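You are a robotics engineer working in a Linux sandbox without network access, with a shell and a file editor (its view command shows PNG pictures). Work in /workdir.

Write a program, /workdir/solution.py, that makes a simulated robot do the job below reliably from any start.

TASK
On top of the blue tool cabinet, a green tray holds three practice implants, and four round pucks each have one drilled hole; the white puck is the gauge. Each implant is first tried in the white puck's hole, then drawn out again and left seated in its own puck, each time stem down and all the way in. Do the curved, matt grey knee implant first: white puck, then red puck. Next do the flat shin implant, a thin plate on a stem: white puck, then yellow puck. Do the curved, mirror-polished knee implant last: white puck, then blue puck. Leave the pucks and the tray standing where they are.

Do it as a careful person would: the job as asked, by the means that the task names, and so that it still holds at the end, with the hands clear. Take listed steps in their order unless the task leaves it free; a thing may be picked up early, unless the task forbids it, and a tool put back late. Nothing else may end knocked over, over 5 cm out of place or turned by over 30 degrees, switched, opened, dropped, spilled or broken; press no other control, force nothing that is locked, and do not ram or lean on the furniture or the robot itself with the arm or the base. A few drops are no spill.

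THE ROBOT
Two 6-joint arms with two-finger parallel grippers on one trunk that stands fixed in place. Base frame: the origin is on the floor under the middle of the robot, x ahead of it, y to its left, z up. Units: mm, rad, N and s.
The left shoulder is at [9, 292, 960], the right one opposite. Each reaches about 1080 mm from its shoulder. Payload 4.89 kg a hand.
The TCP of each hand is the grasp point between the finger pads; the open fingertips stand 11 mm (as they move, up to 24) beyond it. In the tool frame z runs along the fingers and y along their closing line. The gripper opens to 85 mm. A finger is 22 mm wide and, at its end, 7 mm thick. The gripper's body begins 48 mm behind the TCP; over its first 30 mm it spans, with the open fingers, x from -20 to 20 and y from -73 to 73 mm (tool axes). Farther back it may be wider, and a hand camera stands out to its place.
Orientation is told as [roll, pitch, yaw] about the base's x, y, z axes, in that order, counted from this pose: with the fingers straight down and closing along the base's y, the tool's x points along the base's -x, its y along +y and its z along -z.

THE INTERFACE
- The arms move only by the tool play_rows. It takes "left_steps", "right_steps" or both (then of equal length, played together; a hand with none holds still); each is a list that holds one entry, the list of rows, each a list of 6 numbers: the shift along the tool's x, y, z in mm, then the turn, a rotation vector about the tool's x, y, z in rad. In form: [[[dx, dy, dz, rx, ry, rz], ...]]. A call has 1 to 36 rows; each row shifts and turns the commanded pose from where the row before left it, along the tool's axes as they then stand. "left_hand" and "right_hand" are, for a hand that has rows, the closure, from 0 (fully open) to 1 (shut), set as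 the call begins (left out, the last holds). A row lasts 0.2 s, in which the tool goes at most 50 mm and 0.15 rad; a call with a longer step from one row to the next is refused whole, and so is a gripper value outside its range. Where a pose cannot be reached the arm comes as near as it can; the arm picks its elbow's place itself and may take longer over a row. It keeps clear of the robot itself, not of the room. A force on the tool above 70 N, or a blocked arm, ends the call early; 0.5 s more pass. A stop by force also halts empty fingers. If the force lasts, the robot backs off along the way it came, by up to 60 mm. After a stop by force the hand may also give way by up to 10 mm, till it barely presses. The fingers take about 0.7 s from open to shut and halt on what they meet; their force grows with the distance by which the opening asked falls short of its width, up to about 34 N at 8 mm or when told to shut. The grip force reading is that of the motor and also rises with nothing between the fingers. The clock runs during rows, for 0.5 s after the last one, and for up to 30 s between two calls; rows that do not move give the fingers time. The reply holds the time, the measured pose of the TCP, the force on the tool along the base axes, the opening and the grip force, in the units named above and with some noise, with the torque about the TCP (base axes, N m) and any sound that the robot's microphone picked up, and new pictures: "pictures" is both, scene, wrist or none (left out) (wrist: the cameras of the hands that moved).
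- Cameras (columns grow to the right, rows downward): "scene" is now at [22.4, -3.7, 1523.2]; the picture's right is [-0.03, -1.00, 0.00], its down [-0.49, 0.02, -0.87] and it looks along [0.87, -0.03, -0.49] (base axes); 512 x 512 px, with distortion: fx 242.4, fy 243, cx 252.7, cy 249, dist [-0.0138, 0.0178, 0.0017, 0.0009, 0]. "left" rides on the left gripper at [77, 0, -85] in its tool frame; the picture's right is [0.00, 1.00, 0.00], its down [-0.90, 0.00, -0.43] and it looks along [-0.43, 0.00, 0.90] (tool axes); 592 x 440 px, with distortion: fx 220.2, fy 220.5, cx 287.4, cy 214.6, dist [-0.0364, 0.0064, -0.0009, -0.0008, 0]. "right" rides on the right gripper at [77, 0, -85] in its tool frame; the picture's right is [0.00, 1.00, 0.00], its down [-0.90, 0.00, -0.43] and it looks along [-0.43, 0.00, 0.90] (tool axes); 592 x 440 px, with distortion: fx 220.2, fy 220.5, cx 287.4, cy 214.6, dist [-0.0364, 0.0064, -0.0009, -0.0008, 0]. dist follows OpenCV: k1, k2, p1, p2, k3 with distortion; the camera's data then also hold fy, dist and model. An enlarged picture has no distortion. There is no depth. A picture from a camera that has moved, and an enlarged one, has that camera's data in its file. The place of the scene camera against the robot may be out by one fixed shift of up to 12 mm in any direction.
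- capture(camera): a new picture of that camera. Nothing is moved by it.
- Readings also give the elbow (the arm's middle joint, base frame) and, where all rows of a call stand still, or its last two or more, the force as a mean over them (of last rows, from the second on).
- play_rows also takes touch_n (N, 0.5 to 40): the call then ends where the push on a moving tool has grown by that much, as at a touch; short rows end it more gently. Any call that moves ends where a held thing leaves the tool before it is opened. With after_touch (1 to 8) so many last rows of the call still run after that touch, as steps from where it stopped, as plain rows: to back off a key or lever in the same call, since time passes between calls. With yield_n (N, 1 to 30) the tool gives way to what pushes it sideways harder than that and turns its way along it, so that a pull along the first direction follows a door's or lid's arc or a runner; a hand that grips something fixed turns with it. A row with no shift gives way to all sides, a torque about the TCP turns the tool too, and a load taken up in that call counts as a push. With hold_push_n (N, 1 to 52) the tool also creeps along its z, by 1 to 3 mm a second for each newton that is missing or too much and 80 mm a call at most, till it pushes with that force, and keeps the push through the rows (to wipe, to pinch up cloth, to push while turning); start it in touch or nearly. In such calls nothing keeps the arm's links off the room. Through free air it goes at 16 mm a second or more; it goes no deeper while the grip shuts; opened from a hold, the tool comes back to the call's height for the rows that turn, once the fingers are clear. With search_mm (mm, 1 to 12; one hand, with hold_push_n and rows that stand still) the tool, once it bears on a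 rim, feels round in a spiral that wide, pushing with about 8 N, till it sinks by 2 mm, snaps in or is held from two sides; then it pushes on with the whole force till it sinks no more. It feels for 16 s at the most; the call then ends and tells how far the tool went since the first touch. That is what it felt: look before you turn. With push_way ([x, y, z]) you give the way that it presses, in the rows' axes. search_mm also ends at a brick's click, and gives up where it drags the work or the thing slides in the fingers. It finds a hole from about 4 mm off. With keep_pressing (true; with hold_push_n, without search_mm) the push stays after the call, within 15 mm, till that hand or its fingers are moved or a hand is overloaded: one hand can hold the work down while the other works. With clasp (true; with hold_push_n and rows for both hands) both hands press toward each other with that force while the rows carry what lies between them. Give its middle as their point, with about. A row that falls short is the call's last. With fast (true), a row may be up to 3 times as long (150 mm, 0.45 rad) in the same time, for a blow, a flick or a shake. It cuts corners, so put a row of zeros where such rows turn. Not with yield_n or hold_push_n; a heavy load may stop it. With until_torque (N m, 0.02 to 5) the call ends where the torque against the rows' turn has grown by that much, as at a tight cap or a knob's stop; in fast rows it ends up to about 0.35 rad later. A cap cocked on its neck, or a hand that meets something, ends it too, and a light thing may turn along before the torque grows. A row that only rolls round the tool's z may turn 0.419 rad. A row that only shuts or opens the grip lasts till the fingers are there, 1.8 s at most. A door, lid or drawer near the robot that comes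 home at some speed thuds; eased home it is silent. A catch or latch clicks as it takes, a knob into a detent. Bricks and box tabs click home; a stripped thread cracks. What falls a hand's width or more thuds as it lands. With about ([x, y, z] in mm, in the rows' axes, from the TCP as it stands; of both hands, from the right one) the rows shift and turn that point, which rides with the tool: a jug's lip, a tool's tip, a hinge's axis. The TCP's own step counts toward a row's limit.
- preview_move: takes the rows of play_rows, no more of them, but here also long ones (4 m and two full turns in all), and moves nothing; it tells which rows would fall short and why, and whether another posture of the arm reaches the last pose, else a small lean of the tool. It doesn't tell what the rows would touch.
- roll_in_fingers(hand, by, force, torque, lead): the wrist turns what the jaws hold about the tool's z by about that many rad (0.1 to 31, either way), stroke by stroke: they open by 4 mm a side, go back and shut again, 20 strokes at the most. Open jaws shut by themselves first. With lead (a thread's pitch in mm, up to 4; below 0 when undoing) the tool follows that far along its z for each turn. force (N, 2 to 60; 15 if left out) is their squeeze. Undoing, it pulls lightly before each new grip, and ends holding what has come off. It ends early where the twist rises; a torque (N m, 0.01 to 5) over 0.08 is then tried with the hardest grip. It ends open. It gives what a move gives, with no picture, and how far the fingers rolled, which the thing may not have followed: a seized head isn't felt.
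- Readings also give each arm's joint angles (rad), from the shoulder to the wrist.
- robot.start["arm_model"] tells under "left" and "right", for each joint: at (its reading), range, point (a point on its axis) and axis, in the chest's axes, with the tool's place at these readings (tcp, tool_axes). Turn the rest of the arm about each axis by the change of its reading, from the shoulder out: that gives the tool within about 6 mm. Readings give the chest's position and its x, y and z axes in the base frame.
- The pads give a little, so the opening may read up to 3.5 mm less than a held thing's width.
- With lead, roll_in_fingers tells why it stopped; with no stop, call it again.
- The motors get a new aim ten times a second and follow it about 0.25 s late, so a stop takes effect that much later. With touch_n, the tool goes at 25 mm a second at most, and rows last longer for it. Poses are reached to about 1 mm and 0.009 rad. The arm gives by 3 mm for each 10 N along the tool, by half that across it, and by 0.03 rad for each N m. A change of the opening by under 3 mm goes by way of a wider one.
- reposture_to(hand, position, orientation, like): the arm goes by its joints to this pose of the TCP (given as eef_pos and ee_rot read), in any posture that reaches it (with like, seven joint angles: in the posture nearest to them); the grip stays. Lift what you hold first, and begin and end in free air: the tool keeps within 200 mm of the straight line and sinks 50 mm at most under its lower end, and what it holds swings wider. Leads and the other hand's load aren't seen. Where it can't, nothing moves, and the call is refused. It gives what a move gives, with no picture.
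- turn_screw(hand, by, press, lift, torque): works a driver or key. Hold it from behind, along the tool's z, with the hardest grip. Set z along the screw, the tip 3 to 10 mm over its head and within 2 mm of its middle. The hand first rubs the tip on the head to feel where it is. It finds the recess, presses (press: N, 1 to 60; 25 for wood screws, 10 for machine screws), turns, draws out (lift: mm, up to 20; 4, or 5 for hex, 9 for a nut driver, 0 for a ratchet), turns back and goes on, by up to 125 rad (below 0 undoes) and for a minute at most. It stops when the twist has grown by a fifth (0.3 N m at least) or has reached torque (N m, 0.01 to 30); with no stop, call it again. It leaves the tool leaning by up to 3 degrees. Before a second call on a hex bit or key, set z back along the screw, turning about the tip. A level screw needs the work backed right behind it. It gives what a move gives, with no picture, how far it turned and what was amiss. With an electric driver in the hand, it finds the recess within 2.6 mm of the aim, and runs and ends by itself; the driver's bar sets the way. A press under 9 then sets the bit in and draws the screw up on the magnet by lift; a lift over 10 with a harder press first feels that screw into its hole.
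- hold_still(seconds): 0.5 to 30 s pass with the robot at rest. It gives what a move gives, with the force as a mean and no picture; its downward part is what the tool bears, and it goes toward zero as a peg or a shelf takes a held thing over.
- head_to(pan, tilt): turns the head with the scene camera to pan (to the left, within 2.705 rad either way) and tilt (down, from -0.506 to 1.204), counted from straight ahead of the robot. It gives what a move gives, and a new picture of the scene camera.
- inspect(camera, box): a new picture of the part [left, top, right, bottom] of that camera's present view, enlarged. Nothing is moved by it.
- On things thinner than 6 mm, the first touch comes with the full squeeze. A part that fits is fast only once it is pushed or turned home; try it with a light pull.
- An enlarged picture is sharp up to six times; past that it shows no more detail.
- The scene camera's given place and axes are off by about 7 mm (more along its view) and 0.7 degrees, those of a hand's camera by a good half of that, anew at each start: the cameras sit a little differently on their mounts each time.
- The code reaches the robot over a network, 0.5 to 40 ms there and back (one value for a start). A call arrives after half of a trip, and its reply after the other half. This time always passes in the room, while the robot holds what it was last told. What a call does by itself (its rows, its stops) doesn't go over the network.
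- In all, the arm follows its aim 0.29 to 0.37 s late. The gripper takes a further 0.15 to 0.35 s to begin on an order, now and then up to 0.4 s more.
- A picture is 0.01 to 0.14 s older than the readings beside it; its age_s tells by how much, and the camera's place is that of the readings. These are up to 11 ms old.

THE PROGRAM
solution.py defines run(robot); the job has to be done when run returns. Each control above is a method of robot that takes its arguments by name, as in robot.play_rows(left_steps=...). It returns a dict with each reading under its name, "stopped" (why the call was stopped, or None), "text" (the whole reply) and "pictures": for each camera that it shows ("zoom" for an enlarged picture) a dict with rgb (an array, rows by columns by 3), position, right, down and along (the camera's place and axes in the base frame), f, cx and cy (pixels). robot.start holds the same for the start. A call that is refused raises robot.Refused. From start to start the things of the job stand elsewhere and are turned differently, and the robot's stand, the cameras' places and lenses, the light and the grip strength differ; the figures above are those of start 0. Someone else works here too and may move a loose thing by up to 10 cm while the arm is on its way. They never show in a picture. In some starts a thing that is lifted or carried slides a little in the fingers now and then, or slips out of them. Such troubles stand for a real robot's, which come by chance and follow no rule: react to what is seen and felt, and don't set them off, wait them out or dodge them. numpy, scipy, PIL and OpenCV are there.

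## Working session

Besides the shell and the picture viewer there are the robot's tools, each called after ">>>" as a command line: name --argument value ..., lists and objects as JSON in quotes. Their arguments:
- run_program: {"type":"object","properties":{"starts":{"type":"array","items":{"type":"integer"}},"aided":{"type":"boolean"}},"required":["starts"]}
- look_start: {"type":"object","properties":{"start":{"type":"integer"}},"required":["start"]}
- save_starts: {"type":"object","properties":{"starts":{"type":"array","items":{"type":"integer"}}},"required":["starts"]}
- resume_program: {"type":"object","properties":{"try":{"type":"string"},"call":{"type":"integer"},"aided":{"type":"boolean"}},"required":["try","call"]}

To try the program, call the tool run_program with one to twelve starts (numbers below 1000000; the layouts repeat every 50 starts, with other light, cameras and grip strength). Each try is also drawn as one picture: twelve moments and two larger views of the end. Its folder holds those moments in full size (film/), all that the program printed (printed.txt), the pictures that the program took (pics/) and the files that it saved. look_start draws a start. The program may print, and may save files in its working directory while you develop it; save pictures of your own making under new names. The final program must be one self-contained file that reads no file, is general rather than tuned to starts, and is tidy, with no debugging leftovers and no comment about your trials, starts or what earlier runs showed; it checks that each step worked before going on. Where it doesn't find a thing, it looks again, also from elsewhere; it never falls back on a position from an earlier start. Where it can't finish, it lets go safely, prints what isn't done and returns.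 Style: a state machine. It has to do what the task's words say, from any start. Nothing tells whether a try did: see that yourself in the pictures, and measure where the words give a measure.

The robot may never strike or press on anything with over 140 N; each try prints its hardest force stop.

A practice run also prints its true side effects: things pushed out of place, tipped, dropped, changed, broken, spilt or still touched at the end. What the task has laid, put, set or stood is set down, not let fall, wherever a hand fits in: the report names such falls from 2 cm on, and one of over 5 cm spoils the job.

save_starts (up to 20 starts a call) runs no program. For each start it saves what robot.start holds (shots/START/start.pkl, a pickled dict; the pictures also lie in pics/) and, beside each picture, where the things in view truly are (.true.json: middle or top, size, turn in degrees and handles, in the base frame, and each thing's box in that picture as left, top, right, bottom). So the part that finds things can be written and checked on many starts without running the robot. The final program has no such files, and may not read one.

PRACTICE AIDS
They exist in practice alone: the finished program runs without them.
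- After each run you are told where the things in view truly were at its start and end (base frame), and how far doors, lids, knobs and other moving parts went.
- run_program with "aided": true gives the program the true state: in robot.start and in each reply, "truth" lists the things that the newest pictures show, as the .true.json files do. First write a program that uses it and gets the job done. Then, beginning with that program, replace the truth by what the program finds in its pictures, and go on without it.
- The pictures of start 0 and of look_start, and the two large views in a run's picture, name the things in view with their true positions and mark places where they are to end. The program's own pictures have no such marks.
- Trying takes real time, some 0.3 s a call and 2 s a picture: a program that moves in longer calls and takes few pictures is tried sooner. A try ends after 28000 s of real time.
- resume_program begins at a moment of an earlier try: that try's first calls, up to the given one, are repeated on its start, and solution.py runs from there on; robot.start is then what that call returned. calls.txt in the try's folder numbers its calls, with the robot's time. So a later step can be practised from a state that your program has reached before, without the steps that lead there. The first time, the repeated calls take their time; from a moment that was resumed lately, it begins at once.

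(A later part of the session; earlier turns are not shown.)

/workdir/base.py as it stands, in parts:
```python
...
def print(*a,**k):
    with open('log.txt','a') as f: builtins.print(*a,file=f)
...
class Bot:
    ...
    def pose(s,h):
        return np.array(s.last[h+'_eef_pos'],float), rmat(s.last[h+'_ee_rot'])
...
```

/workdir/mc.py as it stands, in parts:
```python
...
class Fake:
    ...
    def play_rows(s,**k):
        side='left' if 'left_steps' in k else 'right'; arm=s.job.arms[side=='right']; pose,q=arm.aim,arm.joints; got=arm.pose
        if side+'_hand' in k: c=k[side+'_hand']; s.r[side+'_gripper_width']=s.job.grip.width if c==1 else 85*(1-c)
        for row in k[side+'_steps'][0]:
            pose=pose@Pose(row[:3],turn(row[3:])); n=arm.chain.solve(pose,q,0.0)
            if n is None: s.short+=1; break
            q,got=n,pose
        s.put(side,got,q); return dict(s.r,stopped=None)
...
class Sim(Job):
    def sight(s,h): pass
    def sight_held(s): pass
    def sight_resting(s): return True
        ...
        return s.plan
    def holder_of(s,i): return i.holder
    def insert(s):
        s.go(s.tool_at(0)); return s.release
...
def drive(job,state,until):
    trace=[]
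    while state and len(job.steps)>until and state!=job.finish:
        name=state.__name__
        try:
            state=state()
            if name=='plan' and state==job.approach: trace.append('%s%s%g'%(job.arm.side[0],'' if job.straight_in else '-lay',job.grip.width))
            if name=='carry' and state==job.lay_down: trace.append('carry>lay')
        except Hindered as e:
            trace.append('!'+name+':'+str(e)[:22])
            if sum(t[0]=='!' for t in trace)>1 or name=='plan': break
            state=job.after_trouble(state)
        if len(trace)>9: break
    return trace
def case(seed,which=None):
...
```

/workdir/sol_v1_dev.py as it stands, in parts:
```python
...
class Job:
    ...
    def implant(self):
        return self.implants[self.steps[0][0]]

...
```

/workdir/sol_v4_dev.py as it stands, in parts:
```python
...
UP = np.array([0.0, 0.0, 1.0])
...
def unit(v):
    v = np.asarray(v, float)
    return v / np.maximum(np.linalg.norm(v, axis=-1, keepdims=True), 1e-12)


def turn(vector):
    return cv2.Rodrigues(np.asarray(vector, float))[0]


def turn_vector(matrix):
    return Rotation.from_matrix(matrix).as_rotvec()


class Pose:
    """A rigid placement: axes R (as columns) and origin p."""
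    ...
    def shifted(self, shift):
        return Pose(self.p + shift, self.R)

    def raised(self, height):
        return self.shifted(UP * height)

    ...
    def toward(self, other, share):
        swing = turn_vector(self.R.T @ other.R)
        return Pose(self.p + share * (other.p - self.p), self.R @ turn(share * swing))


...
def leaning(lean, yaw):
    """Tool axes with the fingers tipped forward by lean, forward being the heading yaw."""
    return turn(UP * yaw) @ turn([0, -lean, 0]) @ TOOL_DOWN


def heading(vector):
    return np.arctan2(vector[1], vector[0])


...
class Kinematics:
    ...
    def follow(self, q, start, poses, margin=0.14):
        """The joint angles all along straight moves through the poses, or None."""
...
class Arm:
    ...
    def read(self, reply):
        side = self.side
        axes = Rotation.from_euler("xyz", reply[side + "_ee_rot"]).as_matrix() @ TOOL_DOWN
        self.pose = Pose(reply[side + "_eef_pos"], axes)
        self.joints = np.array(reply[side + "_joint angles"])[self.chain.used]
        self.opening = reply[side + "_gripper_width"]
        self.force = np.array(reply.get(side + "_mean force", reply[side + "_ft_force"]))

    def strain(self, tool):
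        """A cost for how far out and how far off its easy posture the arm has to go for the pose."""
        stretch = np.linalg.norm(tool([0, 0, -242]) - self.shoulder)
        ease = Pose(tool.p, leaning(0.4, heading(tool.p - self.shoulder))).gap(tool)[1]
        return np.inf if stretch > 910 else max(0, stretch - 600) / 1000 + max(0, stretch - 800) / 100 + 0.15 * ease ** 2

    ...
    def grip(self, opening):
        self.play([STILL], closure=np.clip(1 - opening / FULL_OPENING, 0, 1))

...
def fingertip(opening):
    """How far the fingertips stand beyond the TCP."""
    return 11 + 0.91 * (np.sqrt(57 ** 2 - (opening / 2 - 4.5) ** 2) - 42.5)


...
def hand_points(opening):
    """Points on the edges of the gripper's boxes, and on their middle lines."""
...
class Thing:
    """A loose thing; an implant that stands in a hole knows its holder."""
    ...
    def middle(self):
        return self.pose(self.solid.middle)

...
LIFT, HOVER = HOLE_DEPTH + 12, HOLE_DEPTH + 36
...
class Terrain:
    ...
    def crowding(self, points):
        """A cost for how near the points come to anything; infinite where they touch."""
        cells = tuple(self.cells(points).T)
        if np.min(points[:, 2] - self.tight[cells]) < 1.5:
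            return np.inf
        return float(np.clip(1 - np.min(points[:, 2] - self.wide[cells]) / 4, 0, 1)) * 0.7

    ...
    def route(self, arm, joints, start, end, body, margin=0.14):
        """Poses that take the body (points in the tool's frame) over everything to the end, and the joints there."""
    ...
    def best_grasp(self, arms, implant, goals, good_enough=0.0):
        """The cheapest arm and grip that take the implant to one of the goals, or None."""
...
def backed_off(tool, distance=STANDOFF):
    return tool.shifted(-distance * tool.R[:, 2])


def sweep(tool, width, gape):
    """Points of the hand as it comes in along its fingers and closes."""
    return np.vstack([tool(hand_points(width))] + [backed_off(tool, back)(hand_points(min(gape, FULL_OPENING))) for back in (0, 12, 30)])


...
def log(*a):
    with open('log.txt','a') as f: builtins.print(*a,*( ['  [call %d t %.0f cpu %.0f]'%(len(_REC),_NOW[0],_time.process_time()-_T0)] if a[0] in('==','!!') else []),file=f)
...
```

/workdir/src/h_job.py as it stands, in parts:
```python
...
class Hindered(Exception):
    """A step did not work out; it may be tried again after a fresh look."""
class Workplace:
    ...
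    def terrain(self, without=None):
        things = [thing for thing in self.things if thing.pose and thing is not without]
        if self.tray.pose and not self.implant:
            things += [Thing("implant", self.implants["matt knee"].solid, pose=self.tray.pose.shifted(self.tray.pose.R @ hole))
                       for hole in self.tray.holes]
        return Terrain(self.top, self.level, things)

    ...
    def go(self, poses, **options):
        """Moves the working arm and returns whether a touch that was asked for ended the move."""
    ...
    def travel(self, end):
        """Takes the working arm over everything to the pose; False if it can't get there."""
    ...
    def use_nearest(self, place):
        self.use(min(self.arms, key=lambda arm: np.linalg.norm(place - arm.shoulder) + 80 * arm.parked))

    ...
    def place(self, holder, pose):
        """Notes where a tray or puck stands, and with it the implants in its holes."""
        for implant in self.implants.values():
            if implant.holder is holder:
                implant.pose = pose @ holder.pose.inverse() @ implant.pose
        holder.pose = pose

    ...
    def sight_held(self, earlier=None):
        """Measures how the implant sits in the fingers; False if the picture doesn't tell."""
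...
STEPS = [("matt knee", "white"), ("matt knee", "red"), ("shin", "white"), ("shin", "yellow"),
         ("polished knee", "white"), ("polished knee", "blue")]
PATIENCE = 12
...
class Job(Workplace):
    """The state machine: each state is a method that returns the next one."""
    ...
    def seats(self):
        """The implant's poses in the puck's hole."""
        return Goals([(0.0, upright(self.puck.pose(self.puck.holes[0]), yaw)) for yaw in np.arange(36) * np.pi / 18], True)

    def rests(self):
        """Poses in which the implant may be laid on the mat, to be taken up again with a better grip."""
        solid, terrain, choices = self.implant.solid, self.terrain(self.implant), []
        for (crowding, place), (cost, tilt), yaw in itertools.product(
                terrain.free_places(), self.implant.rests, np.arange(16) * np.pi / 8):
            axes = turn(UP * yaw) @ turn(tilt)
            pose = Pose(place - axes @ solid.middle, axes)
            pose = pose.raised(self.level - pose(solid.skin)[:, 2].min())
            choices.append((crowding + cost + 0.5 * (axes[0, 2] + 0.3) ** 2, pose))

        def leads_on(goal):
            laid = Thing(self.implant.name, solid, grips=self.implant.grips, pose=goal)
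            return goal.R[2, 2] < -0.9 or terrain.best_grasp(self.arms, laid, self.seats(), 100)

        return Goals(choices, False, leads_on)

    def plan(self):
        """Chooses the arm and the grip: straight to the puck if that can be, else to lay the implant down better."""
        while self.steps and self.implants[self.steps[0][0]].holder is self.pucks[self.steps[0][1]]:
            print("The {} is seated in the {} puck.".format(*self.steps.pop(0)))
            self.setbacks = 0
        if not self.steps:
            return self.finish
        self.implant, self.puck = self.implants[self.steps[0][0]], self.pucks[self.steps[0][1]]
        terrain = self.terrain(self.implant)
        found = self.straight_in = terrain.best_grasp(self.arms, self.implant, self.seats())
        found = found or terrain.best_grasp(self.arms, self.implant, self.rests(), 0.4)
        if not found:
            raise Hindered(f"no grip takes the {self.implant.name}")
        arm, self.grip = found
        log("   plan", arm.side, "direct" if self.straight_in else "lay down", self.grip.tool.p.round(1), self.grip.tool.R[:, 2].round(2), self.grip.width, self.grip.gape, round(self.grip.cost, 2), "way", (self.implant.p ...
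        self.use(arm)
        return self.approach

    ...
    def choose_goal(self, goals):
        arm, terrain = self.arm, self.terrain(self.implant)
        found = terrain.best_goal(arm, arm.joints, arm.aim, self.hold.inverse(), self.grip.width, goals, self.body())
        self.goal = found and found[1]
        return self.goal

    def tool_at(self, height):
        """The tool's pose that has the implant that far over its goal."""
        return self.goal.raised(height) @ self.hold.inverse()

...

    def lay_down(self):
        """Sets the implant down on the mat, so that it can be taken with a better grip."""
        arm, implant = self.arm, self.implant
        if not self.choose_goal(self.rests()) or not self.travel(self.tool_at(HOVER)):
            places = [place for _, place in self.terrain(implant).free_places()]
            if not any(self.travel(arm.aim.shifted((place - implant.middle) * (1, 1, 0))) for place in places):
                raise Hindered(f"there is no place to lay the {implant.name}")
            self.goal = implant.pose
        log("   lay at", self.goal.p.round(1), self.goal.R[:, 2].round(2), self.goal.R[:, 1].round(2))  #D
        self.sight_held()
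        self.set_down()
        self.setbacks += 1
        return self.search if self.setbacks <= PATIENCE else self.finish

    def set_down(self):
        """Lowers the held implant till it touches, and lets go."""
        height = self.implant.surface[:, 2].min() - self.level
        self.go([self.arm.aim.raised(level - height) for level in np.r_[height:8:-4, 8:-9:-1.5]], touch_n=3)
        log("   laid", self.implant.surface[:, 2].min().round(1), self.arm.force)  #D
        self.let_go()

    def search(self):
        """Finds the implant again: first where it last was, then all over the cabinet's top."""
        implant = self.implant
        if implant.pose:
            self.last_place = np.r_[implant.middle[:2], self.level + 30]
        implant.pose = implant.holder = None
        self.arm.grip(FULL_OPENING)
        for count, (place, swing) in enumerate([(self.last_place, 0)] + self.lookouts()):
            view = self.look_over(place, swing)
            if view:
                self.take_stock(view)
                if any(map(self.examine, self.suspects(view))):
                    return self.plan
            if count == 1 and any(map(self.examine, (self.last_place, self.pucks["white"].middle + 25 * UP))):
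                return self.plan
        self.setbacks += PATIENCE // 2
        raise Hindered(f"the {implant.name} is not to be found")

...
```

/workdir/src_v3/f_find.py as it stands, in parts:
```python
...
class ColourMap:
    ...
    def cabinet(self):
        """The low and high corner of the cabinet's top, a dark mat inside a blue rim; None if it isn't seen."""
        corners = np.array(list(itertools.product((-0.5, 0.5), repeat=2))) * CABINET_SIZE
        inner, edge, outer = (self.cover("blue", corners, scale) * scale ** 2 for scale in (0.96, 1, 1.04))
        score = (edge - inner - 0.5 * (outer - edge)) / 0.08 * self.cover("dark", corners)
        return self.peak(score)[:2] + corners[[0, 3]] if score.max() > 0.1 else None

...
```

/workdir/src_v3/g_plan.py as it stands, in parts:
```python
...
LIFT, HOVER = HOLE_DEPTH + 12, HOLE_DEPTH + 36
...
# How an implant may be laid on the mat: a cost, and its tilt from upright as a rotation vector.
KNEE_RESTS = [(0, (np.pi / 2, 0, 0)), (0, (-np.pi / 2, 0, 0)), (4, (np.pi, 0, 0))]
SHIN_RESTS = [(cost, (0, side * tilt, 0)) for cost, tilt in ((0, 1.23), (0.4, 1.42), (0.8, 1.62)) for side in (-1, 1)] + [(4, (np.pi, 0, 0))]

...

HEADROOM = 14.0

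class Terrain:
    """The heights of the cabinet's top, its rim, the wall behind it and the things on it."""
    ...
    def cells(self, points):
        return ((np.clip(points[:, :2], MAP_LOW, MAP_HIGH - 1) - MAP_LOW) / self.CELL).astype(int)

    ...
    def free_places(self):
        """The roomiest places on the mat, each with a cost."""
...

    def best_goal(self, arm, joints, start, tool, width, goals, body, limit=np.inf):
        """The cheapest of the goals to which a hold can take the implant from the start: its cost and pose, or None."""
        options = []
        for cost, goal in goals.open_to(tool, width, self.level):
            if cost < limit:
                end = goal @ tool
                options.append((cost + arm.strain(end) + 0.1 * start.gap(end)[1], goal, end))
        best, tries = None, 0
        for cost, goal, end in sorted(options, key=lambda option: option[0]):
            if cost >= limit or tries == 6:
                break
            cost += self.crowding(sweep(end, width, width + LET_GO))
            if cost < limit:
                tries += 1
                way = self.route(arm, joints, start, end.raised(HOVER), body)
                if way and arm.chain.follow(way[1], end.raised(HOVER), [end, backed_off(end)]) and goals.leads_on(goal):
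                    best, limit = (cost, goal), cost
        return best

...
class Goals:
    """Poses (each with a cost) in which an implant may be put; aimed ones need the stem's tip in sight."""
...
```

```bash
cd /workdir; sed -i 's/if score.max() > 0.1 else None/if score.max() > 0.05 else None/' src/f_find.py; sed -i 's/^HEADROOM = 14.0/HEADROOM = 22.0/' src/g_plan.py; sed -i 's/def sight(s,h): pass/def sight(s,h): return True/; s/def sight_held(s): pass/def sight_held(s,e=None): return True/' mc.py; (python mc.py nominal > /tmp/nom.txt 2>&1 &) ; timeout 560 python mc.py 3000 60 > /tmp/mc1.txt 2>&1; cut -c1-110 /tmp/nom.txt; grep -c OK /tmp/mc1.txt; grep -v OK /tmp/mc1.txt | cut -c1-200
```

```text
0 0 ['r60', 'r60', 'r43', 'l43', 'l60', 'l60'] 0 0 22
1 0 ['r60', 'r60', 'r43', 'r43', 'r60', 'r60'] 0 0 11
2 0 ['r60', 'r60', 'r43', 'l43', 'l60', 'l60'] 0 0 13
3 0 ['r60', 'r60', 'r43', 'r43', 'r60', 'r60'] 0 0 13
4 0 ['r60', 'r60', 'r43', 'r43', 'r60', 'r60'] 0 0 14
5 0 ['r60', 'r60', 'r43', 'r43', 'l60', 'l60'] 0 0 15
6 0 ['r60', 'r60', 'l43', 'l43', 'l60', 'l60'] 0 0 12
7 0 ['r60', 'r60', 'r43', 'r43', 'r60', 'l60'] 0 0 13
9 0 ['r60', 'r60', 'r43', 'r43', 'r60', 'l60'] 0 0 12
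10 0 ['r60', 'r60', 'r43', 'r43', 'r60', 'l60'] 0 0 12
11 0 ['r60', 'r60', 'r43', 'r43', 'r60', 'l60'] 0 0 10
12 0 ['r60', 'r60', 'r43', 'r43', 'r60', 'l60'] 0 0 10
13 0 ['r60', 'r60', 'l43', 'l43', 'l60', 'l60'] 0 0 10
14 0 ['r60', 'r60', 'r43', 'r43', 'r60', 'l60'] 0 0 9
15 0 ['r60', 'r60', 'l43', 'l43', 'l60', 'l60'] 0 0 8
16 0 ['r60', 'r60', 'l43', 'l43', 'l60', 'l60'] 0 0 9
17 0 ['r60', 'r60', 'l43', 'l43', 'l60', 'l60'] 0 0 9
18 0 ['r60', 'r60', 'r43', 'r43', 'r60', 'l60'] 0 0 9
20 0 ['r60', 'r60', 'r43', 'r43', 'l60', 'l60'] 0 0 9
21 0 ['r60', 'r60', 'r43', 'r43', 'l60', 'l60'] 0 0 9
22 0 ['r60', 'r60', 'r43', 'r43', 'r60', 'l60'] 0 0 9
23 0 ['r60', 'r60', 'r43', 'r43', 'l60', 'l60'] 0 0 9
24 0 ['r60', 'r60', 'l43', 'l43', 'l60', 'l60'] 0 0 11
25 0 ['r60', 'r60', 'r43', 'r43', 'r60', 'l60'] 0 0 12
26 0 ['r60', 'r60', 'r43', 'r43', 'r60', 'l60'] 0 0 16
27 0 ['r60', 'r60', 'r43', 'r43', 'r60', 'l60'] 0 0 16
28 0 ['r60', 'r60', 'r43', 'r43', 'r60', 'r60'] 0 0 13
29 0 ['r60', 'r60', 'r43', 'r43', 'r60', 'l60'] 0 0 16
40
3031 BAD s11 matt 0 [ 646. -371.  994.] az 0.36 yz -0.69 !plan:no grip takes the matt short 0 0 4s
```

```bash
cd /workdir; cat > mc2.py <<'E'
# quick feasibility of the first plan after a simulated fall; keeps the bad seeds
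import sys; A=sys.argv[1:]; sys.argv=['x']; exec(open('/workdir/mc.py').read().split("if __name__")[0])
seeds=range(int(A[0]),int(A[0])+int(A[1])) if A[0]!='-' else map(int,A[1:]); n=0
for seed in seeds:
    job,start,leg=case(seed); imp=job.implant; job.puck=job.pucks[STEPS[leg][1]]; T=job.terrain(imp); n+=1
    ok=T.best_grasp(job.arms,imp,job.seats(),100) or T.best_grasp(job.arms,imp,job.rests(),100)
    if not ok or A[0]=='-':
        G=[g for g in imp.grips if (imp.pose.R@g.tool.R[:,2])[2]<-.2 and T.crowding(sweep(imp.pose@g.tool,g.width,g.gape))<np.inf and g.is_free]
        R=[g for g in G if any(a.strain(imp.pose@g.tool)<np.inf and (w:=T.route(a,a.joints,a.pose,backed_off(imp.pose@g.tool),hand_points(g.gape))) and a.chain.follow(w[1],backed_off(imp.pose@g.tool),[imp.pose@g.tool,(imp.pose@g.tool).raised(LIFT)]) for a in job.arms)]
        print(seed,'ok' if ok else 'BAD',imp.name,imp.middle.round(),'from edges',(imp.middle[:2]-job.top[0]).round(),(job.top[1]-imp.middle[:2]).round(),'az %.2f'%imp.pose.R[2,2],'free',len(G),'reach',len(R),flush=True)
print('done',n)
E
(timeout 570 python mc2.py 4000 200 > /tmp/q1.txt 2>&1 &); timeout 570 python mc2.py 5000 200 > /tmp/q2.txt 2>&1; cat /tmp/q1.txt /tmp/q2.txt; cat mcv.py
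```

```text
5001 BAD matt knee [ 618. -115.  991.] from edges [149. 282.] [307. 398.] az 0.47 free 44 reach 16
5022 BAD shin [ 674. -144.  982.] from edges [250. 248.] [206. 432.] az 0.68 free 81 reach 0
import sys; seeds=sys.argv[2:]; which=int(sys.argv[1]); 
from mc import *
ims=[]
for seed in seeds:
    job,start,leg=case(int(seed),None if which<0 else which); imp=job.implant
    for sl,yaw in ((0.05,0),(0.9,0.5)):
        cam=viewpoint(imp.middle,230,sl,yaw)@CAMERA_MOUNT
        v=View(dict(position=cam.p,right=cam.R[:,0],down=cam.R[:,1],along=cam.R[:,2],f=350,cx=150,cy=150,rgb=np.zeros((300,300,3),np.uint8)))
        im=v.rgb.copy()
        for t in job.things:
            for x,y in v.project(t.edges(v,job.things)[0]): cv2.circle(im,(int(x),int(y)),1,(255,255,0) if t is imp else (0,160,255),-1)
        c=job.top; cv2.polylines(im,[v.project([[c[0,0],c[0,1],972],[c[0,0],c[1,1],972],[c[1,0],c[1,1],972],[c[1,0],c[0,1],972]]).clip(-9999,9999).astype(np.int32)],True,(90,90,90)) if sl<.1 else 0
        cv2.putText(im,seed,(5,15),0,.5,(255,255,255)); ims.append(im)
sheet(ims,6)
```

```bash
cd /workdir; cat > /tmp/x.py <<'E'
import sys; sys.argv=['x']; sys.path.insert(0,'/workdir'); exec(open('/workdir/mc.py').read().split("if __name__")[0])
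for seed in (5022,3031):
    job,start,leg=case(seed); imp=job.implant; job.puck=job.pucks[STEPS[leg][1]]; T=job.terrain(imp)
    G=[g for g in imp.grips if (imp.pose.R@g.tool.R[:,2])[2]<-.2 and T.crowding(sweep(imp.pose@g.tool,g.width,g.gape))<np.inf and g.is_free]
    print(seed,len(G))
    for g in G[::4]:
        p=imp.pose@g.tool; print(g.width,g.gape,p.R[:,2].round(2),p.R[:,1].round(2),[round(a.strain(p),1) for a in job.arms],[bool(T.route(a,a.joints,a.pose,backed_off(p),hand_points(g.gape))) for a in job.arms])
E
python /tmp/x.py; python mcv.py -1 5001 5022 3031
```

```text
5022 81
12 36 [-0.9   0.07 -0.42] [0.04 1.   0.09] [inf, np.float64(1.6)] [False, False]
12 36 [-0.74  0.09 -0.67] [0.04 1.   0.09] [inf, np.float64(1.2)] [False, False]
12 36 [-0.63  0.09 -0.77] [-0.04 -1.   -0.09] [inf, np.float64(1.8)] [False, False]
12 36 [-0.5   0.1  -0.86] [-0.04 -1.   -0.09] [inf, np.float64(1.5)] [False, False]
5.5 23.5 [-0.58 -0.5  -0.65] [-0.73 -0.03  0.68] [np.float64(2.5), np.float64(1.7)] [False, False]
5.5 23.5 [-0.68  0.18 -0.72] [ 0.73  0.03 -0.68] [inf, np.float64(1.6)] [False, False]
5.5 23.5 [-0.59 -0.46 -0.66] [-0.73 -0.03  0.68] [np.float64(2.5), np.float64(1.7)] [False, False]
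5.5 23.5 [-0.59 -0.46 -0.66] [ 0.73  0.03 -0.68] [np.float64(1.5), np.float64(1.8)] [False, False]
5.5 23.5 [-0.67  0.22 -0.71] [ 0.73  0.03 -0.68] [inf, np.float64(1.5)] [False, False]
5.5 16.5 [-0.68 -0.04 -0.73] [-0.73 -0.03  0.68] [inf, np.float64(1.3)] [False, False]
5.5 16.5 [-0.62 -0.38 -0.69] [ 0.73  0.03 -0.68] [inf, np.float64(1.8)] [False, False]
5.5 16.5 [-0.68 -0.04 -0.73] [ 0.73  0.03 -0.68] [inf, np.float64(1.7)] [False, False]
5.5 16.5 [-0.65 -0.27 -0.71] [ 0.73  0.03 -0.68] [inf, np.float64(1.8)] [False, False]
5.5 16.5 [-0.68 -0.06 -0.73] [-0.73 -0.03  0.68] [inf, np.float64(1.3)] [False, False]
5.5 16.5 [-0.68 -0.06 -0.73] [ 0.73  0.03 -0.68] [inf, np.float64(1.6)] [False, False]
5.5 23.5 [-0.64 -0.3  -0.7 ] [-0.73 -0.03  0.68] [inf, np.float64(1.5)] [False, False]
5.5 23.5 [-0.68  0.05 -0.73] [ 0.73  0.03 -0.68] [inf, np.float64(1.5)] [False, False]
5.5 16.5 [-0.64 -0.3  -0.7 ] [ 0.73  0.03 -0.68] [inf, np.float64(1.7)] [False, False]
5.5 16.5 [-0.68  0.14 -0.72] [-0.73 -0.03  0.68] [inf, np.float64(1.1)] [False, False]
5.5 23.5 [-0.68  0.14 -0.72] [ 0.73  0.03 -0.68] [inf, np.float64(1.6)] [False, False]
5.5 23.5 [-0.56 -0.53 -0.63] [ 0.73  0.03 -0.68] [np.float64(1.5), np.float64(1.7)] [False, False]
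3031 0
```

View /workdir/pics/a.png

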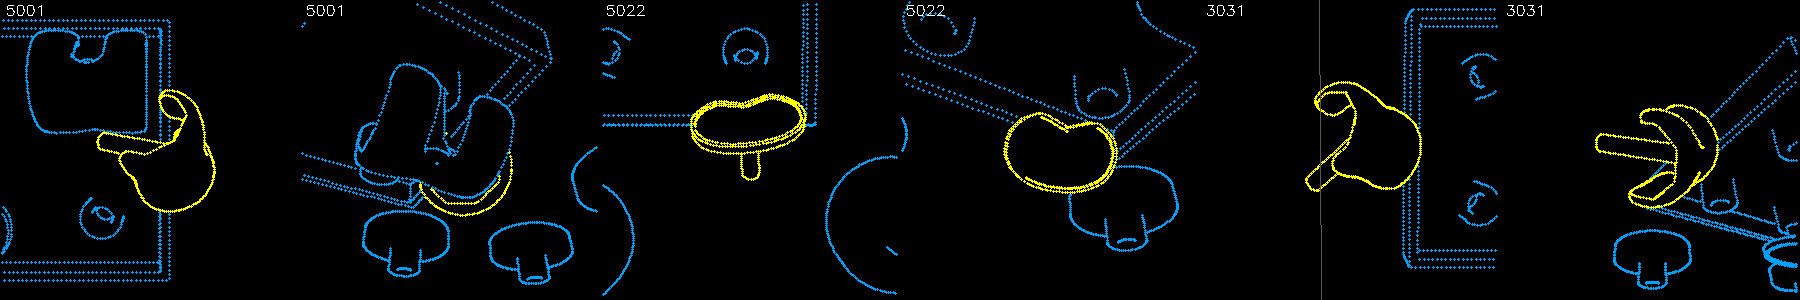

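```bash
cd /workdir; python - <<'E'
p='src/h_job.py'; s=open(p).read()
s=s.replace('''        found = found or terrain.best_grasp(self.arms, self.implant, self.rests(), 0.4)
        if not found:
            raise Hindered(f"no grip takes the {self.implant.name}")
''','''        found = found or terrain.best_grasp(self.arms, self.implant, self.rests(), 0.4)
        found = found or terrain.best_grasp(self.arms, self.implant, Goals([(0, self.implant.pose.raised(LIFT))], False), 0.4)
        if not found:
            return self.nudge
''')
s=s.replace('''    def search(self):
''','''    def nudge(self):
        """Pushes an implant that no grip takes a little way into more open room, with the shut fingertips."""
        self.use_nearest(self.implant.middle)
        self.arm.grip(0)
        pushes = self.terrain(self.implant).pushes(self.arm, self.implant)
        for start, end in pushes[self.setbacks % 3:] + pushes:
            if self.travel(start.raised(40)):
                log("   nudge", len(pushes), start.p.round(), end.p.round())  #D
                if not self.go(start, step=5, touch_n=5):
                    self.go(end, step=5, touch_n=6)
                self.go([start, start.raised(40)], step=10)
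                break
        raise Hindered(f"no grip took the {self.implant.name} where it lay")

    def search(self):
''')
open(p,'w').write(s)
p='src/g_plan.py'; s=open(p).read()
s=s.replace('''    def best_goal(self, arm''','''    def pushes(self, arm, implant, distance=35):
        """Starts and ends of strokes with the shut fingers that shift a lying implant into free room, the best first."""
        centre, points, options = implant.pose(implant.solid.centre), implant.surface, []
        with_implant = Terrain(self.top, self.level, self.things + [implant])
        for angle, rise, lean in itertools.product(np.arange(16) * np.pi / 8, (-8, 0, 8), (0.1, 0.45)):
            way, axes = turn(UP * angle) @ X, leaning(lean, heading(centre - arm.shoulder))
            behind = np.max((centre - points) @ way) + 20
            start = Pose(centre - behind * way + rise * UP - fingertip(0) * axes[:, 2], axes)
            end, pushed = start.shifted((20 + distance) * way), points + distance * way
            margins = [np.min(np.abs(self.top - place[:2])) for place in (centre, centre + distance * way)]
            cost = np.mean(np.clip(self.tight[tuple(self.cells(pushed).T)] - pushed[:, 2], 0, 10)) + arm.strain(start) + rise / 40
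            cost += with_implant.crowding(start(hand_points(0))) + max(0, 80 - margins[1]) / 40
            cost += self.crowding(np.vstack([start.toward(end, share)(hand_points(0)) for share in (0.25, 0.5, 0.75, 1)]))
            if cost < np.inf and margins[1] > min(margins[0] - 3, 60):
                options.append((cost, start, end))
        return [option[1:] for option in sorted(options, key=lambda option: option[0])]

    def best_goal(self, arm''')
open(p,'w').write(s)
E
cat > /tmp/x.py <<'E'
import sys; sys.argv=['x']; sys.path.insert(0,'/workdir'); exec(open('/workdir/mc.py').read().split("if __name__")[0])
for seed in (5001,5022,3031):
    job,start,leg=case(seed); imp=job.implant; job.puck=job.pucks[STEPS[leg][1]]; T=job.terrain(imp); job.use_nearest(imp.middle)
    t=time.time(); P=T.pushes(job.arm,imp); print(seed,imp.middle.round(),len(P),round(time.time()-t,1),[((b.p-a.p).round()[:2].tolist(),round(a.p[2])) for a,b in P[:6]])
    print(drive(job,job.plan,5-leg))
E
python /tmp/x.py
cat >> e8.py <<'E'
E
cat > e10.py <<'E'
# forces one nudge after each test drop (use after e8.py)
_plan=Job.plan
def plan(self):
    nxt=_plan(self); done=self.__dict__.setdefault('_nudged',set())
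    if self.steps and not self.implant.holder and self.implant.name not in done:
        done.add(self.implant.name); log('   TEST NUDGE',self.implant.middle.round()); return self.nudge
    return nxt
Job.plan=plan
E
./build.sh "e8.py e10.py"
```

```text
5001 [ 618. -115.  991.] 24 0.2 [([-51.0, 21.0], 1024), ([-21.0, 51.0], 1024), ([-39.0, 39.0], 1032), ([-51.0, 21.0], 1032), ([-21.0, 51.0], 1032), ([-39.0, 39.0], 1024)]
['l-lay60', '!lay_down:there is no place to l', 'carry>lay', '!lay_down:there is no place to l']
5022 [ 674. -144.  982.] 42 0.3 [([39.0, 39.0], 1016), ([39.0, 39.0], 1022), ([39.0, 39.0], 1024), ([51.0, 21.0], 1024), ([55.0, 0.0], 1024), ([51.0, -21.0], 1024)]
1728 solution.pyTraceback (most recent call last):
  File "/tmp/x.py", line 5, in <module>
    print(drive(job,job.plan,5-leg))
          ~~~~~^^^^^^^^^^^^^^^^^^^^
  File "<string>", line 67, in drive
  File "/tmp/mc_src5293.py", line 1607, in nudge
    self.arm.grip(0)
    ~~~~~~~~~~~~~^^^
  File "/tmp/mc_src5293.py", line 217, in grip
    self.play([STILL], closure=np.clip(1 - opening / FULL_OPENING, 0, 1))
    ~~~~~~~~~^^^^^^^^^^^^^^^^^^^^^^^^^^^^^^^^^^^^^^^^^^^^^^^^^^^^^^^^^^^^
  File "/tmp/mc_src5293.py", line 178, in play
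    reply = self.robot.play_rows(**{self.side + "_steps": [rows]}, **options)
  File "<string>", line 14, in play_rows
AttributeError: 'NoneType' object has no attribute 'width'
```

```bash
cd /workdir; python - <<'E'
p='src/h_job.py'; s=open(p).read()
s=s.replace('''        found = found or terrain.best_grasp(self.arms, self.implant, Goals([(0, self.implant.pose.raised(LIFT))], False), 0.4)
''','')
a=s.index('    def rests(self):'); b=s.index('    def plan(self):')
s=s[:a]+'''    def rests(self):
        """Poses in which the implant may be laid on the mat for a better grip; at worst stem up, or tilted as it is."""
        implant, terrain, choices, last_resorts = self.implant, self.terrain(self.implant), [], set()
        solid, poor_rests = implant.solid, [(4, X * np.pi), (6, turn_vector(implant.pose.R))]
        for (crowding, place), (cost, tilt), yaw in itertools.product(
                terrain.free_places(), implant.rests + poor_rests, np.arange(16) * np.pi / 8):
            axes = turn(UP * yaw) @ turn(tilt)
            pose = Pose(place - axes @ solid.middle, axes)
            pose = pose.raised(self.level - pose(solid.skin)[:, 2].min())
            choices.append((crowding + cost + 0.5 * (axes[0, 2] + 0.3) ** 2, pose))
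            if cost >= 4:
                last_resorts.add(pose)

        def leads_on(goal):
            laid = Thing(implant.name, solid, grips=implant.grips, pose=goal)
            return goal in last_resorts or terrain.best_grasp(self.arms, laid, self.seats(), 100)

        return Goals(choices, False, leads_on)

'''+s[b:]
a=s.index('    def lay_down(self):'); b=s.index('    def set_down(self):')
s=s[:a]+'''    def lay_down(self):
        """Sets the implant down on the mat, so that it can be taken with a better grip."""
        if self.choose_goal(self.rests()) and self.travel(self.tool_at(HOVER)):
            log("   lay at", self.goal.p.round(1), self.goal.R[:, 2].round(2), self.goal.R[:, 1].round(2))  #D
            self.sight_held()
        self.set_down()
        self.setbacks += 1
        return self.search if self.setbacks <= PATIENCE else self.finish

'''+s[b:]
open(p,'w').write(s)
p='src/g_plan.py'; s=open(p).read()
s=s.replace(', (0, (-np.pi / 2, 0, 0)), (4, (np.pi, 0, 0))]',', (0, (-np.pi / 2, 0, 0))]').replace(' for side in (-1, 1)] + [(4, (np.pi, 0, 0))]',' for side in (-1, 1)]')
open(p,'w').write(s)
p='mc.py'; s=open(p).read()
s=s.replace("s.job.grip.width if c==1 else","(s.job.grip.width if s.job.grip else 0) if c==1 else")
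s=s.replace("    def holder_of(s,i)","""    def nudge(s):
        P=s.terrain(s.implant).pushes(s.arm,s.implant)
        try: Job.nudge(s)
        except Hindered:
            if P: a,b=P[0]; s.implant.pose=s.implant.pose.shifted(unit(b.p-a.p)*30)
            raise
    def holder_of(s,i)""").replace("sum(t[0]=='!' for t in trace)>1","sum(t[0]=='!' for t in trace)>3")
open(p,'w').write(s)
E
grep -n RESTS src/g_plan.py; python /tmp/x.py; ./build.sh "e8.py e10.py"
```

```text
11:KNEE_RESTS = [(0, (np.pi / 2, 0, 0)), (0, (-np.pi / 2, 0, 0))]
12:SHIN_RESTS = [(cost, (0, side * tilt, 0)) for cost, tilt in ((0, 1.23), (0.4, 1.42), (0.8, 1.62)) for side in (-1, 1)]
5001 [ 618. -115.  991.] 24 0.4 [([-51.0, 21.0], 1024), ([-21.0, 51.0], 1024), ([-39.0, 39.0], 1032), ([-51.0, 21.0], 1032), ([-21.0, 51.0], 1032), ([-39.0, 39.0], 1024)]
The matt knee is seated in the red puck.
['l-lay60', 'r57', 'r43']
5022 [ 674. -144.  982.] 42 0.3 [([39.0, 39.0], 1016), ([39.0, 39.0], 1022), ([39.0, 39.0], 1024), ([51.0, 21.0], 1024), ([55.0, 0.0], 1024), ([51.0, -21.0], 1024)]
The shin is seated in the yellow puck.
['!nudge:no grip took the shin ', 'r-lay5.5', 'l69', 'r60']
3031 [ 646. -371.  994.] 17 0.3 [([55.0, 0.0], 1015), ([55.0, 0.0], 1018), ([-55.0, 0.0], 1018), ([-55.0, 0.0], 1023), ([55.0, 0.0], 1023), ([55.0, 0.0], 1026)]
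The matt knee is seated in the white puck.
['!nudge:no grip took the matt ', '!nudge:no grip took the matt ', '!nudge:no grip took the matt ', 'r60', 'r60']
1725 solution.py
```

>>> run_program --starts '[72,73,74,75,76]'

```text
start 72: the program ran to its end; ended at 627 s after 281 calls; force stops 0; side effects: none; picture: runs/018_start72/film.png
truly, at the start (base frame, mm): matt knee implant middle [578.0, -278.0, 1007.0], turned 90.0 degrees; white puck socket top [580.0, 87.0, 980.0], turned -135.0 degrees; red puck socket top [824.0, -254.0, 980.0], turned -26.0 degrees; flat shin implant middle [664.0, -193.0, 994.0], turned 90.0 degrees; yellow puck socket top [819.0, -62.0, 980.0], turned -22.0 degrees; polished knee implant middle [578.0, -108.0, 1007.0], turned 90.0 degrees; blue puck socket top [750.0, 145.0, 980.0], turned -63.0 degrees; carrier puck middle [580.0, 87.0, 983.0], turned -135.0 degrees; socket tray middle [620.0, -193.0, 977.0], turned 90.0 degrees; carrier puck middle [750.0, 145.0, 983.0], turned -63.0 degrees; top tool cabinet drawer middle [610.0, 0.0, 863.0], slid to 0.0 (shut 0.0, open 375.0); carrier puck middle [824.0, -254.0, 983.0], turned -26.0 degrees
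truly, at the end (base frame, mm): matt knee implant middle [822.0, -255.0, 1019.0], turned -60.0 degrees; white puck socket top [577.0, 84.0, 980.0], turned -133.0 degrees; red puck socket top [824.0, -254.0, 980.0], turned -26.0 degrees; flat shin implant middle [819.0, -60.0, 1006.0], turned 151.0 degrees; yellow puck socket top [819.0, -62.0, 980.0], turned -22.0 degrees; polished knee implant middle [750.0, 144.0, 1019.0], turned 80.0 degrees; blue puck socket top [750.0, 145.0, 980.0], turned -64.0 degrees; big spanner middle [480.0, -590.0, 885.0], turned -178.0 degrees
truly, parts that move: top tool cabinet drawer slides from 0 (shut) to 375 (open) mm: 0 at the start, 0 to 0 on the way, 0 at the end; second tool cabinet drawer slides from 0 (shut) to 375 (open) mm: 0 at the start, 0 to 0 on the way, 0 at the end; third tool cabinet drawer slides from 0 (shut) to 375 (open) mm: 0 at the start, 0 to 0 on the way, 0 at the end; socket switch turns from -7 (shut) to 7 (open) degrees: -7 at the start, -7 to -7 on the way, -7 at the end; second socket switch turns from -7 (shut) to 7 (open) degrees: 7 at the start, 7 to 7 on the way, 7 at the end
carry: test drop
nudge: no grip took the matt knee where it lay
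The matt knee is seated in the white puck.
The matt knee is seated in the red puck.
carry: test drop
nudge: no grip took the shin where it lay
The shin is seated in the white puck.
The shin is seated in the yellow puck.
carry: test drop
The polished knee is seated in the white puck.
The polished knee is seated in the blue puck.

start 73: the program ran to its end; ended at 1054 s after 416 calls; force stops 0; side effects: polished on the floor; picture: runs/018_start73/film.png
truly, at the start (base frame, mm): matt knee implant middle [645.0, -235.0, 1007.0], turned 90.0 degrees; white puck socket top [643.0, 134.0, 980.0], turned 75.0 degrees; red puck socket top [885.0, -203.0, 980.0], turned -43.0 degrees; flat shin implant middle [731.0, -150.0, 994.0], turned 90.0 degrees; yellow puck socket top [881.0, -6.0, 980.0], turned -97.0 degrees; polished knee implant middle [645.0, -65.0, 1007.0], turned 90.0 degrees; blue puck socket top [857.0, 253.0, 980.0], turned 13.0 degrees; socket tray middle [687.0, -150.0, 977.0], turned 90.0 degrees; carrier puck middle [643.0, 134.0, 983.0], turned 75.0 degrees; top tool cabinet drawer middle [610.0, 0.0, 863.0], slid to 0.0 (shut 0.0, open 375.0)
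truly, at the end (base frame, mm): matt knee implant middle [886.0, -202.0, 1019.0], turned 110.0 degrees; white puck socket top [643.0, 134.0, 980.0], turned 75.0 degrees; red puck socket top [885.0, -203.0, 980.0], turned -43.0 degrees; flat shin implant middle [879.0, -6.0, 1006.0], turned -28.0 degrees; yellow puck socket top [881.0, -5.0, 980.0], turned -97.0 degrees; polished knee implant middle [755.0, 939.0, 38.0], turned 63.0 degrees; blue puck socket top [857.0, 253.0, 980.0], turned 13.0 degrees; big spanner middle [480.0, -590.0, 885.0], turned -178.0 degrees
truly, parts that move: top tool cabinet drawer slides from 0 (shut) to 375 (open) mm: 0 at the start, 0 to 0 on the way, 0 at the end; second tool cabinet drawer slides from 0 (shut) to 375 (open) mm: 0 at the start, 0 to 0 on the way, 0 at the end; third tool cabinet drawer slides from 0 (shut) to 375 (open) mm: 0 at the start, 0 to 0 on the way, 0 at the end; socket switch turns from -7 (shut) to 7 (open) degrees: -7 at the start, -7 to -7 on the way, -7 at the end; second socket switch turns from -7 (shut) to 7 (open) degrees: 7 at the start, 7 to 7 on the way, 7 at the end
carry: test drop
nudge: no grip took the matt knee where it lay
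lay_down: the matt knee has left the fingers
The matt knee is seated in the white puck.
The matt knee is seated in the red puck.
carry: test drop
nudge: no grip took the shin where it lay
The shin is seated in the white puck.
The shin is seated in the yellow puck.
The polished knee is seated in the white puck.
carry: the polished knee has left the fingers
search: the polished knee is not to be found
search: the polished knee is not to be found
Not done: the polished knee into the blue puck.

start 74: the program ran to its end; ended at 902 s after 347 calls; force stops 0; side effects: polished on the floor; tibial was dropped, not set down; casting was dropped, not set down; picture: runs/018_start74/film.png
truly, at the start (base frame, mm): matt knee implant middle [550.0, -185.0, 1007.0], turned 90.0 degrees; white puck socket top [540.0, 207.0, 980.0], turned 110.0 degrees; red puck socket top [849.0, -126.0, 980.0], turned -120.0 degrees; flat shin implant middle [636.0, -100.0, 994.0], turned 90.0 degrees; yellow puck socket top [764.0, 105.0, 980.0], turned -174.0 degrees; polished knee implant middle [550.0, -15.0, 1007.0], turned 90.0 degrees; blue puck socket top [673.0, 305.0, 980.0], turned -83.0 degrees; carrier puck middle [540.0, 207.0, 983.0], turned 110.0 degrees; socket tray middle [592.0, -100.0, 977.0], turned 90.0 degrees
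truly, at the end (base frame, mm): matt knee implant middle [850.0, -126.0, 1019.0], turned 140.0 degrees; white puck socket top [537.0, 208.0, 980.0], turned 110.0 degrees; red puck socket top [849.0, -126.0, 980.0], turned -120.0 degrees; flat shin implant middle [764.0, 108.0, 1006.0], turned 139.0 degrees; yellow puck socket top [764.0, 106.0, 980.0], turned -174.0 degrees; polished knee implant middle [108.0, 173.0, 68.0], turned 79.0 degrees; blue puck socket top [673.0, 305.0, 980.0], turned -83.0 degrees; big spanner middle [480.0, -540.0, 885.0], turned -178.0 degrees
truly, parts that move: top tool cabinet drawer slides from 0 (shut) to 375 (open) mm: 0 at the start, 0 to 0 on the way, -0 at the end; second tool cabinet drawer slides from 0 (shut) to 375 (open) mm: 0 at the start, 0 to 0 on the way, 0 at the end; third tool cabinet drawer slides from 0 (shut) to 375 (open) mm: 0 at the start, 0 to 0 on the way, 0 at the end; socket switch turns from -7 (shut) to 7 (open) degrees: -7 at the start, -7 to -7 on the way, -7 at the end; second socket switch turns from -7 (shut) to 7 (open) degrees: 7 at the start, 7 to 7 on the way, 7 at the end
The matt knee is seated in the white puck.
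carry: test drop
nudge: no grip took the matt knee where it lay
The matt knee is seated in the red puck.
carry: test drop
nudge: no grip took the shin where it lay
The shin is seated in the white puck.
The shin is seated in the yellow puck.
carry: test drop
search: the polished knee is not to be found
search: the polished knee is not to be found
Not done: the polished knee into the white puck.
Not done: the polished knee into the blue puck.

start 75: the program ran to its end; ended at 933 s after 385 calls; force stops 0; side effects: polished is still touched; picture: runs/018_start75/film.png
truly, at the start (base frame, mm): matt knee implant middle [578.0, -318.0, 1007.0], turned 90.0 degrees; white puck socket top [608.0, 80.0, 980.0], turned -39.0 degrees; red puck socket top [839.0, -198.0, 980.0], turned -2.0 degrees; flat shin implant middle [664.0, -233.0, 994.0], turned 90.0 degrees; yellow puck socket top [810.0, -53.0, 980.0], turned 90.0 degrees; polished knee implant middle [578.0, -148.0, 1007.0], turned 90.0 degrees; blue puck socket top [767.0, 117.0, 980.0], turned 39.0 degrees; socket tray middle [620.0, -233.0, 977.0], turned 90.0 degrees; carrier puck middle [608.0, 80.0, 983.0], turned -39.0 degrees; big spanner middle [480.0, -640.0, 885.0], turned -178.0 degrees; carrier puck middle [839.0, -198.0, 983.0], turned -2.0 degrees; socket switch middle [936.0, -435.0, 1217.0], turned to -7.0 degrees (shut -7.0, open 7.0); second socket switch middle [936.0, -464.0, 1217.0], turned to 7.0 degrees (shut -7.0, open 7.0)
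truly, at the end (base frame, mm): matt knee implant middle [840.0, -198.0, 1019.0], turned 120.0 degrees; white puck socket top [608.0, 80.0, 980.0], turned -39.0 degrees; red puck socket top [839.0, -198.0, 980.0], turned -2.0 degrees; flat shin implant middle [811.0, -53.0, 1006.0], turned 41.0 degrees; yellow puck socket top [810.0, -53.0, 980.0], turned 90.0 degrees; polished knee implant middle [120.0, 138.0, 85.0], turned 118.0 degrees; blue puck socket top [767.0, 117.0, 980.0], turned 39.0 degrees
truly, parts that move: socket switch turns from -7 (shut) to 7 (open) degrees: -7 at the start, -7 to -7 on the way, -7 at the end; second socket switch turns from -7 (shut) to 7 (open) degrees: 7 at the start, 7 to 7 on the way, 7 at the end; top tool cabinet drawer slides from 0 (shut) to 375 (open) mm: 0 at the start, 0 to 0 on the way, -0 at the end; second tool cabinet drawer slides from 0 (shut) to 375 (open) mm: 0 at the start, 0 to 0 on the way, 0 at the end; third tool cabinet drawer slides from 0 (shut) to 375 (open) mm: 0 at the start, 0 to 0 on the way, 0 at the end
carry: test drop
nudge: no grip took the matt knee where it lay
carry: the matt knee has slid in the fingers
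The matt knee is seated in the white puck.
The matt knee is seated in the red puck.
carry: test drop
nudge: no grip took the shin where it lay
The shin is seated in the white puck.
The shin is seated in the yellow puck.
carry: test drop
search: the polished knee is not to be found
search: the polished knee is not to be found
Not done: the polished knee into the white puck.
Not done: the polished knee into the blue puck.

start 76: the program ran to its end; ended at 403 s after 141 calls; force stops 0; side effects: casting on the floor; picture: runs/018_start76/film.png
truly, at the start (base frame, mm): matt knee implant middle [628.0, -235.0, 1007.0], turned 90.0 degrees; white puck socket top [549.0, 136.0, 980.0], turned 72.0 degrees; red puck socket top [853.0, -206.0, 980.0], turned -118.0 degrees; flat shin implant middle [714.0, -150.0, 994.0], turned 90.0 degrees; yellow puck socket top [855.0, 21.0, 980.0], turned -59.0 degrees; polished knee implant middle [628.0, -65.0, 1007.0], turned 90.0 degrees; blue puck socket top [742.0, 213.0, 980.0], turned 97.0 degrees; carrier puck middle [549.0, 136.0, 983.0], turned 72.0 degrees; socket tray middle [670.0, -150.0, 977.0], turned 90.0 degrees; carrier puck middle [742.0, 213.0, 983.0], turned 97.0 degrees; top tool cabinet drawer middle [610.0, 0.0, 863.0], slid to 0.0 (shut 0.0, open 375.0)
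truly, at the end (base frame, mm): white puck socket top [549.0, 136.0, 980.0], turned 72.0 degrees; red puck socket top [853.0, -206.0, 980.0], turned -118.0 degrees; flat shin implant middle [717.0, -149.0, 994.0], turned 89.0 degrees; yellow puck socket top [855.0, 21.0, 980.0], turned -59.0 degrees; polished knee implant middle [635.0, -62.0, 1007.0], turned 74.0 degrees; blue puck socket top [742.0, 213.0, 980.0], turned 97.0 degrees; big spanner middle [480.0, -590.0, 885.0], turned -178.0 degrees
truly, parts that move: top tool cabinet drawer slides from 0 (shut) to 375 (open) mm: 0 at the start, 0 to 0 on the way, 0 at the end; second tool cabinet drawer slides from 0 (shut) to 375 (open) mm: 0 at the start, 0 to 0 on the way, 0 at the end; third tool cabinet drawer slides from 0 (shut) to 375 (open) mm: 0 at the start, 0 to 0 on the way, 0 at the end; socket switch turns from -7 (shut) to 7 (open) degrees: -7 at the start, -7 to -7 on the way, -7 at the end; second socket switch turns from -7 (shut) to 7 (open) degrees: 7 at the start, 7 to 7 on the way, 7 at the end
carry: test drop
search: the matt knee is not to be found
search: the matt knee is not to be found
Not done: the matt knee into the white puck.
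Not done: the matt knee into the red puck.
Not done: the shin into the white puck.
Not done: the shin into the yellow puck.
Not done: the polished knee into the white puck.
Not done: the polished knee into the blue puck.
```

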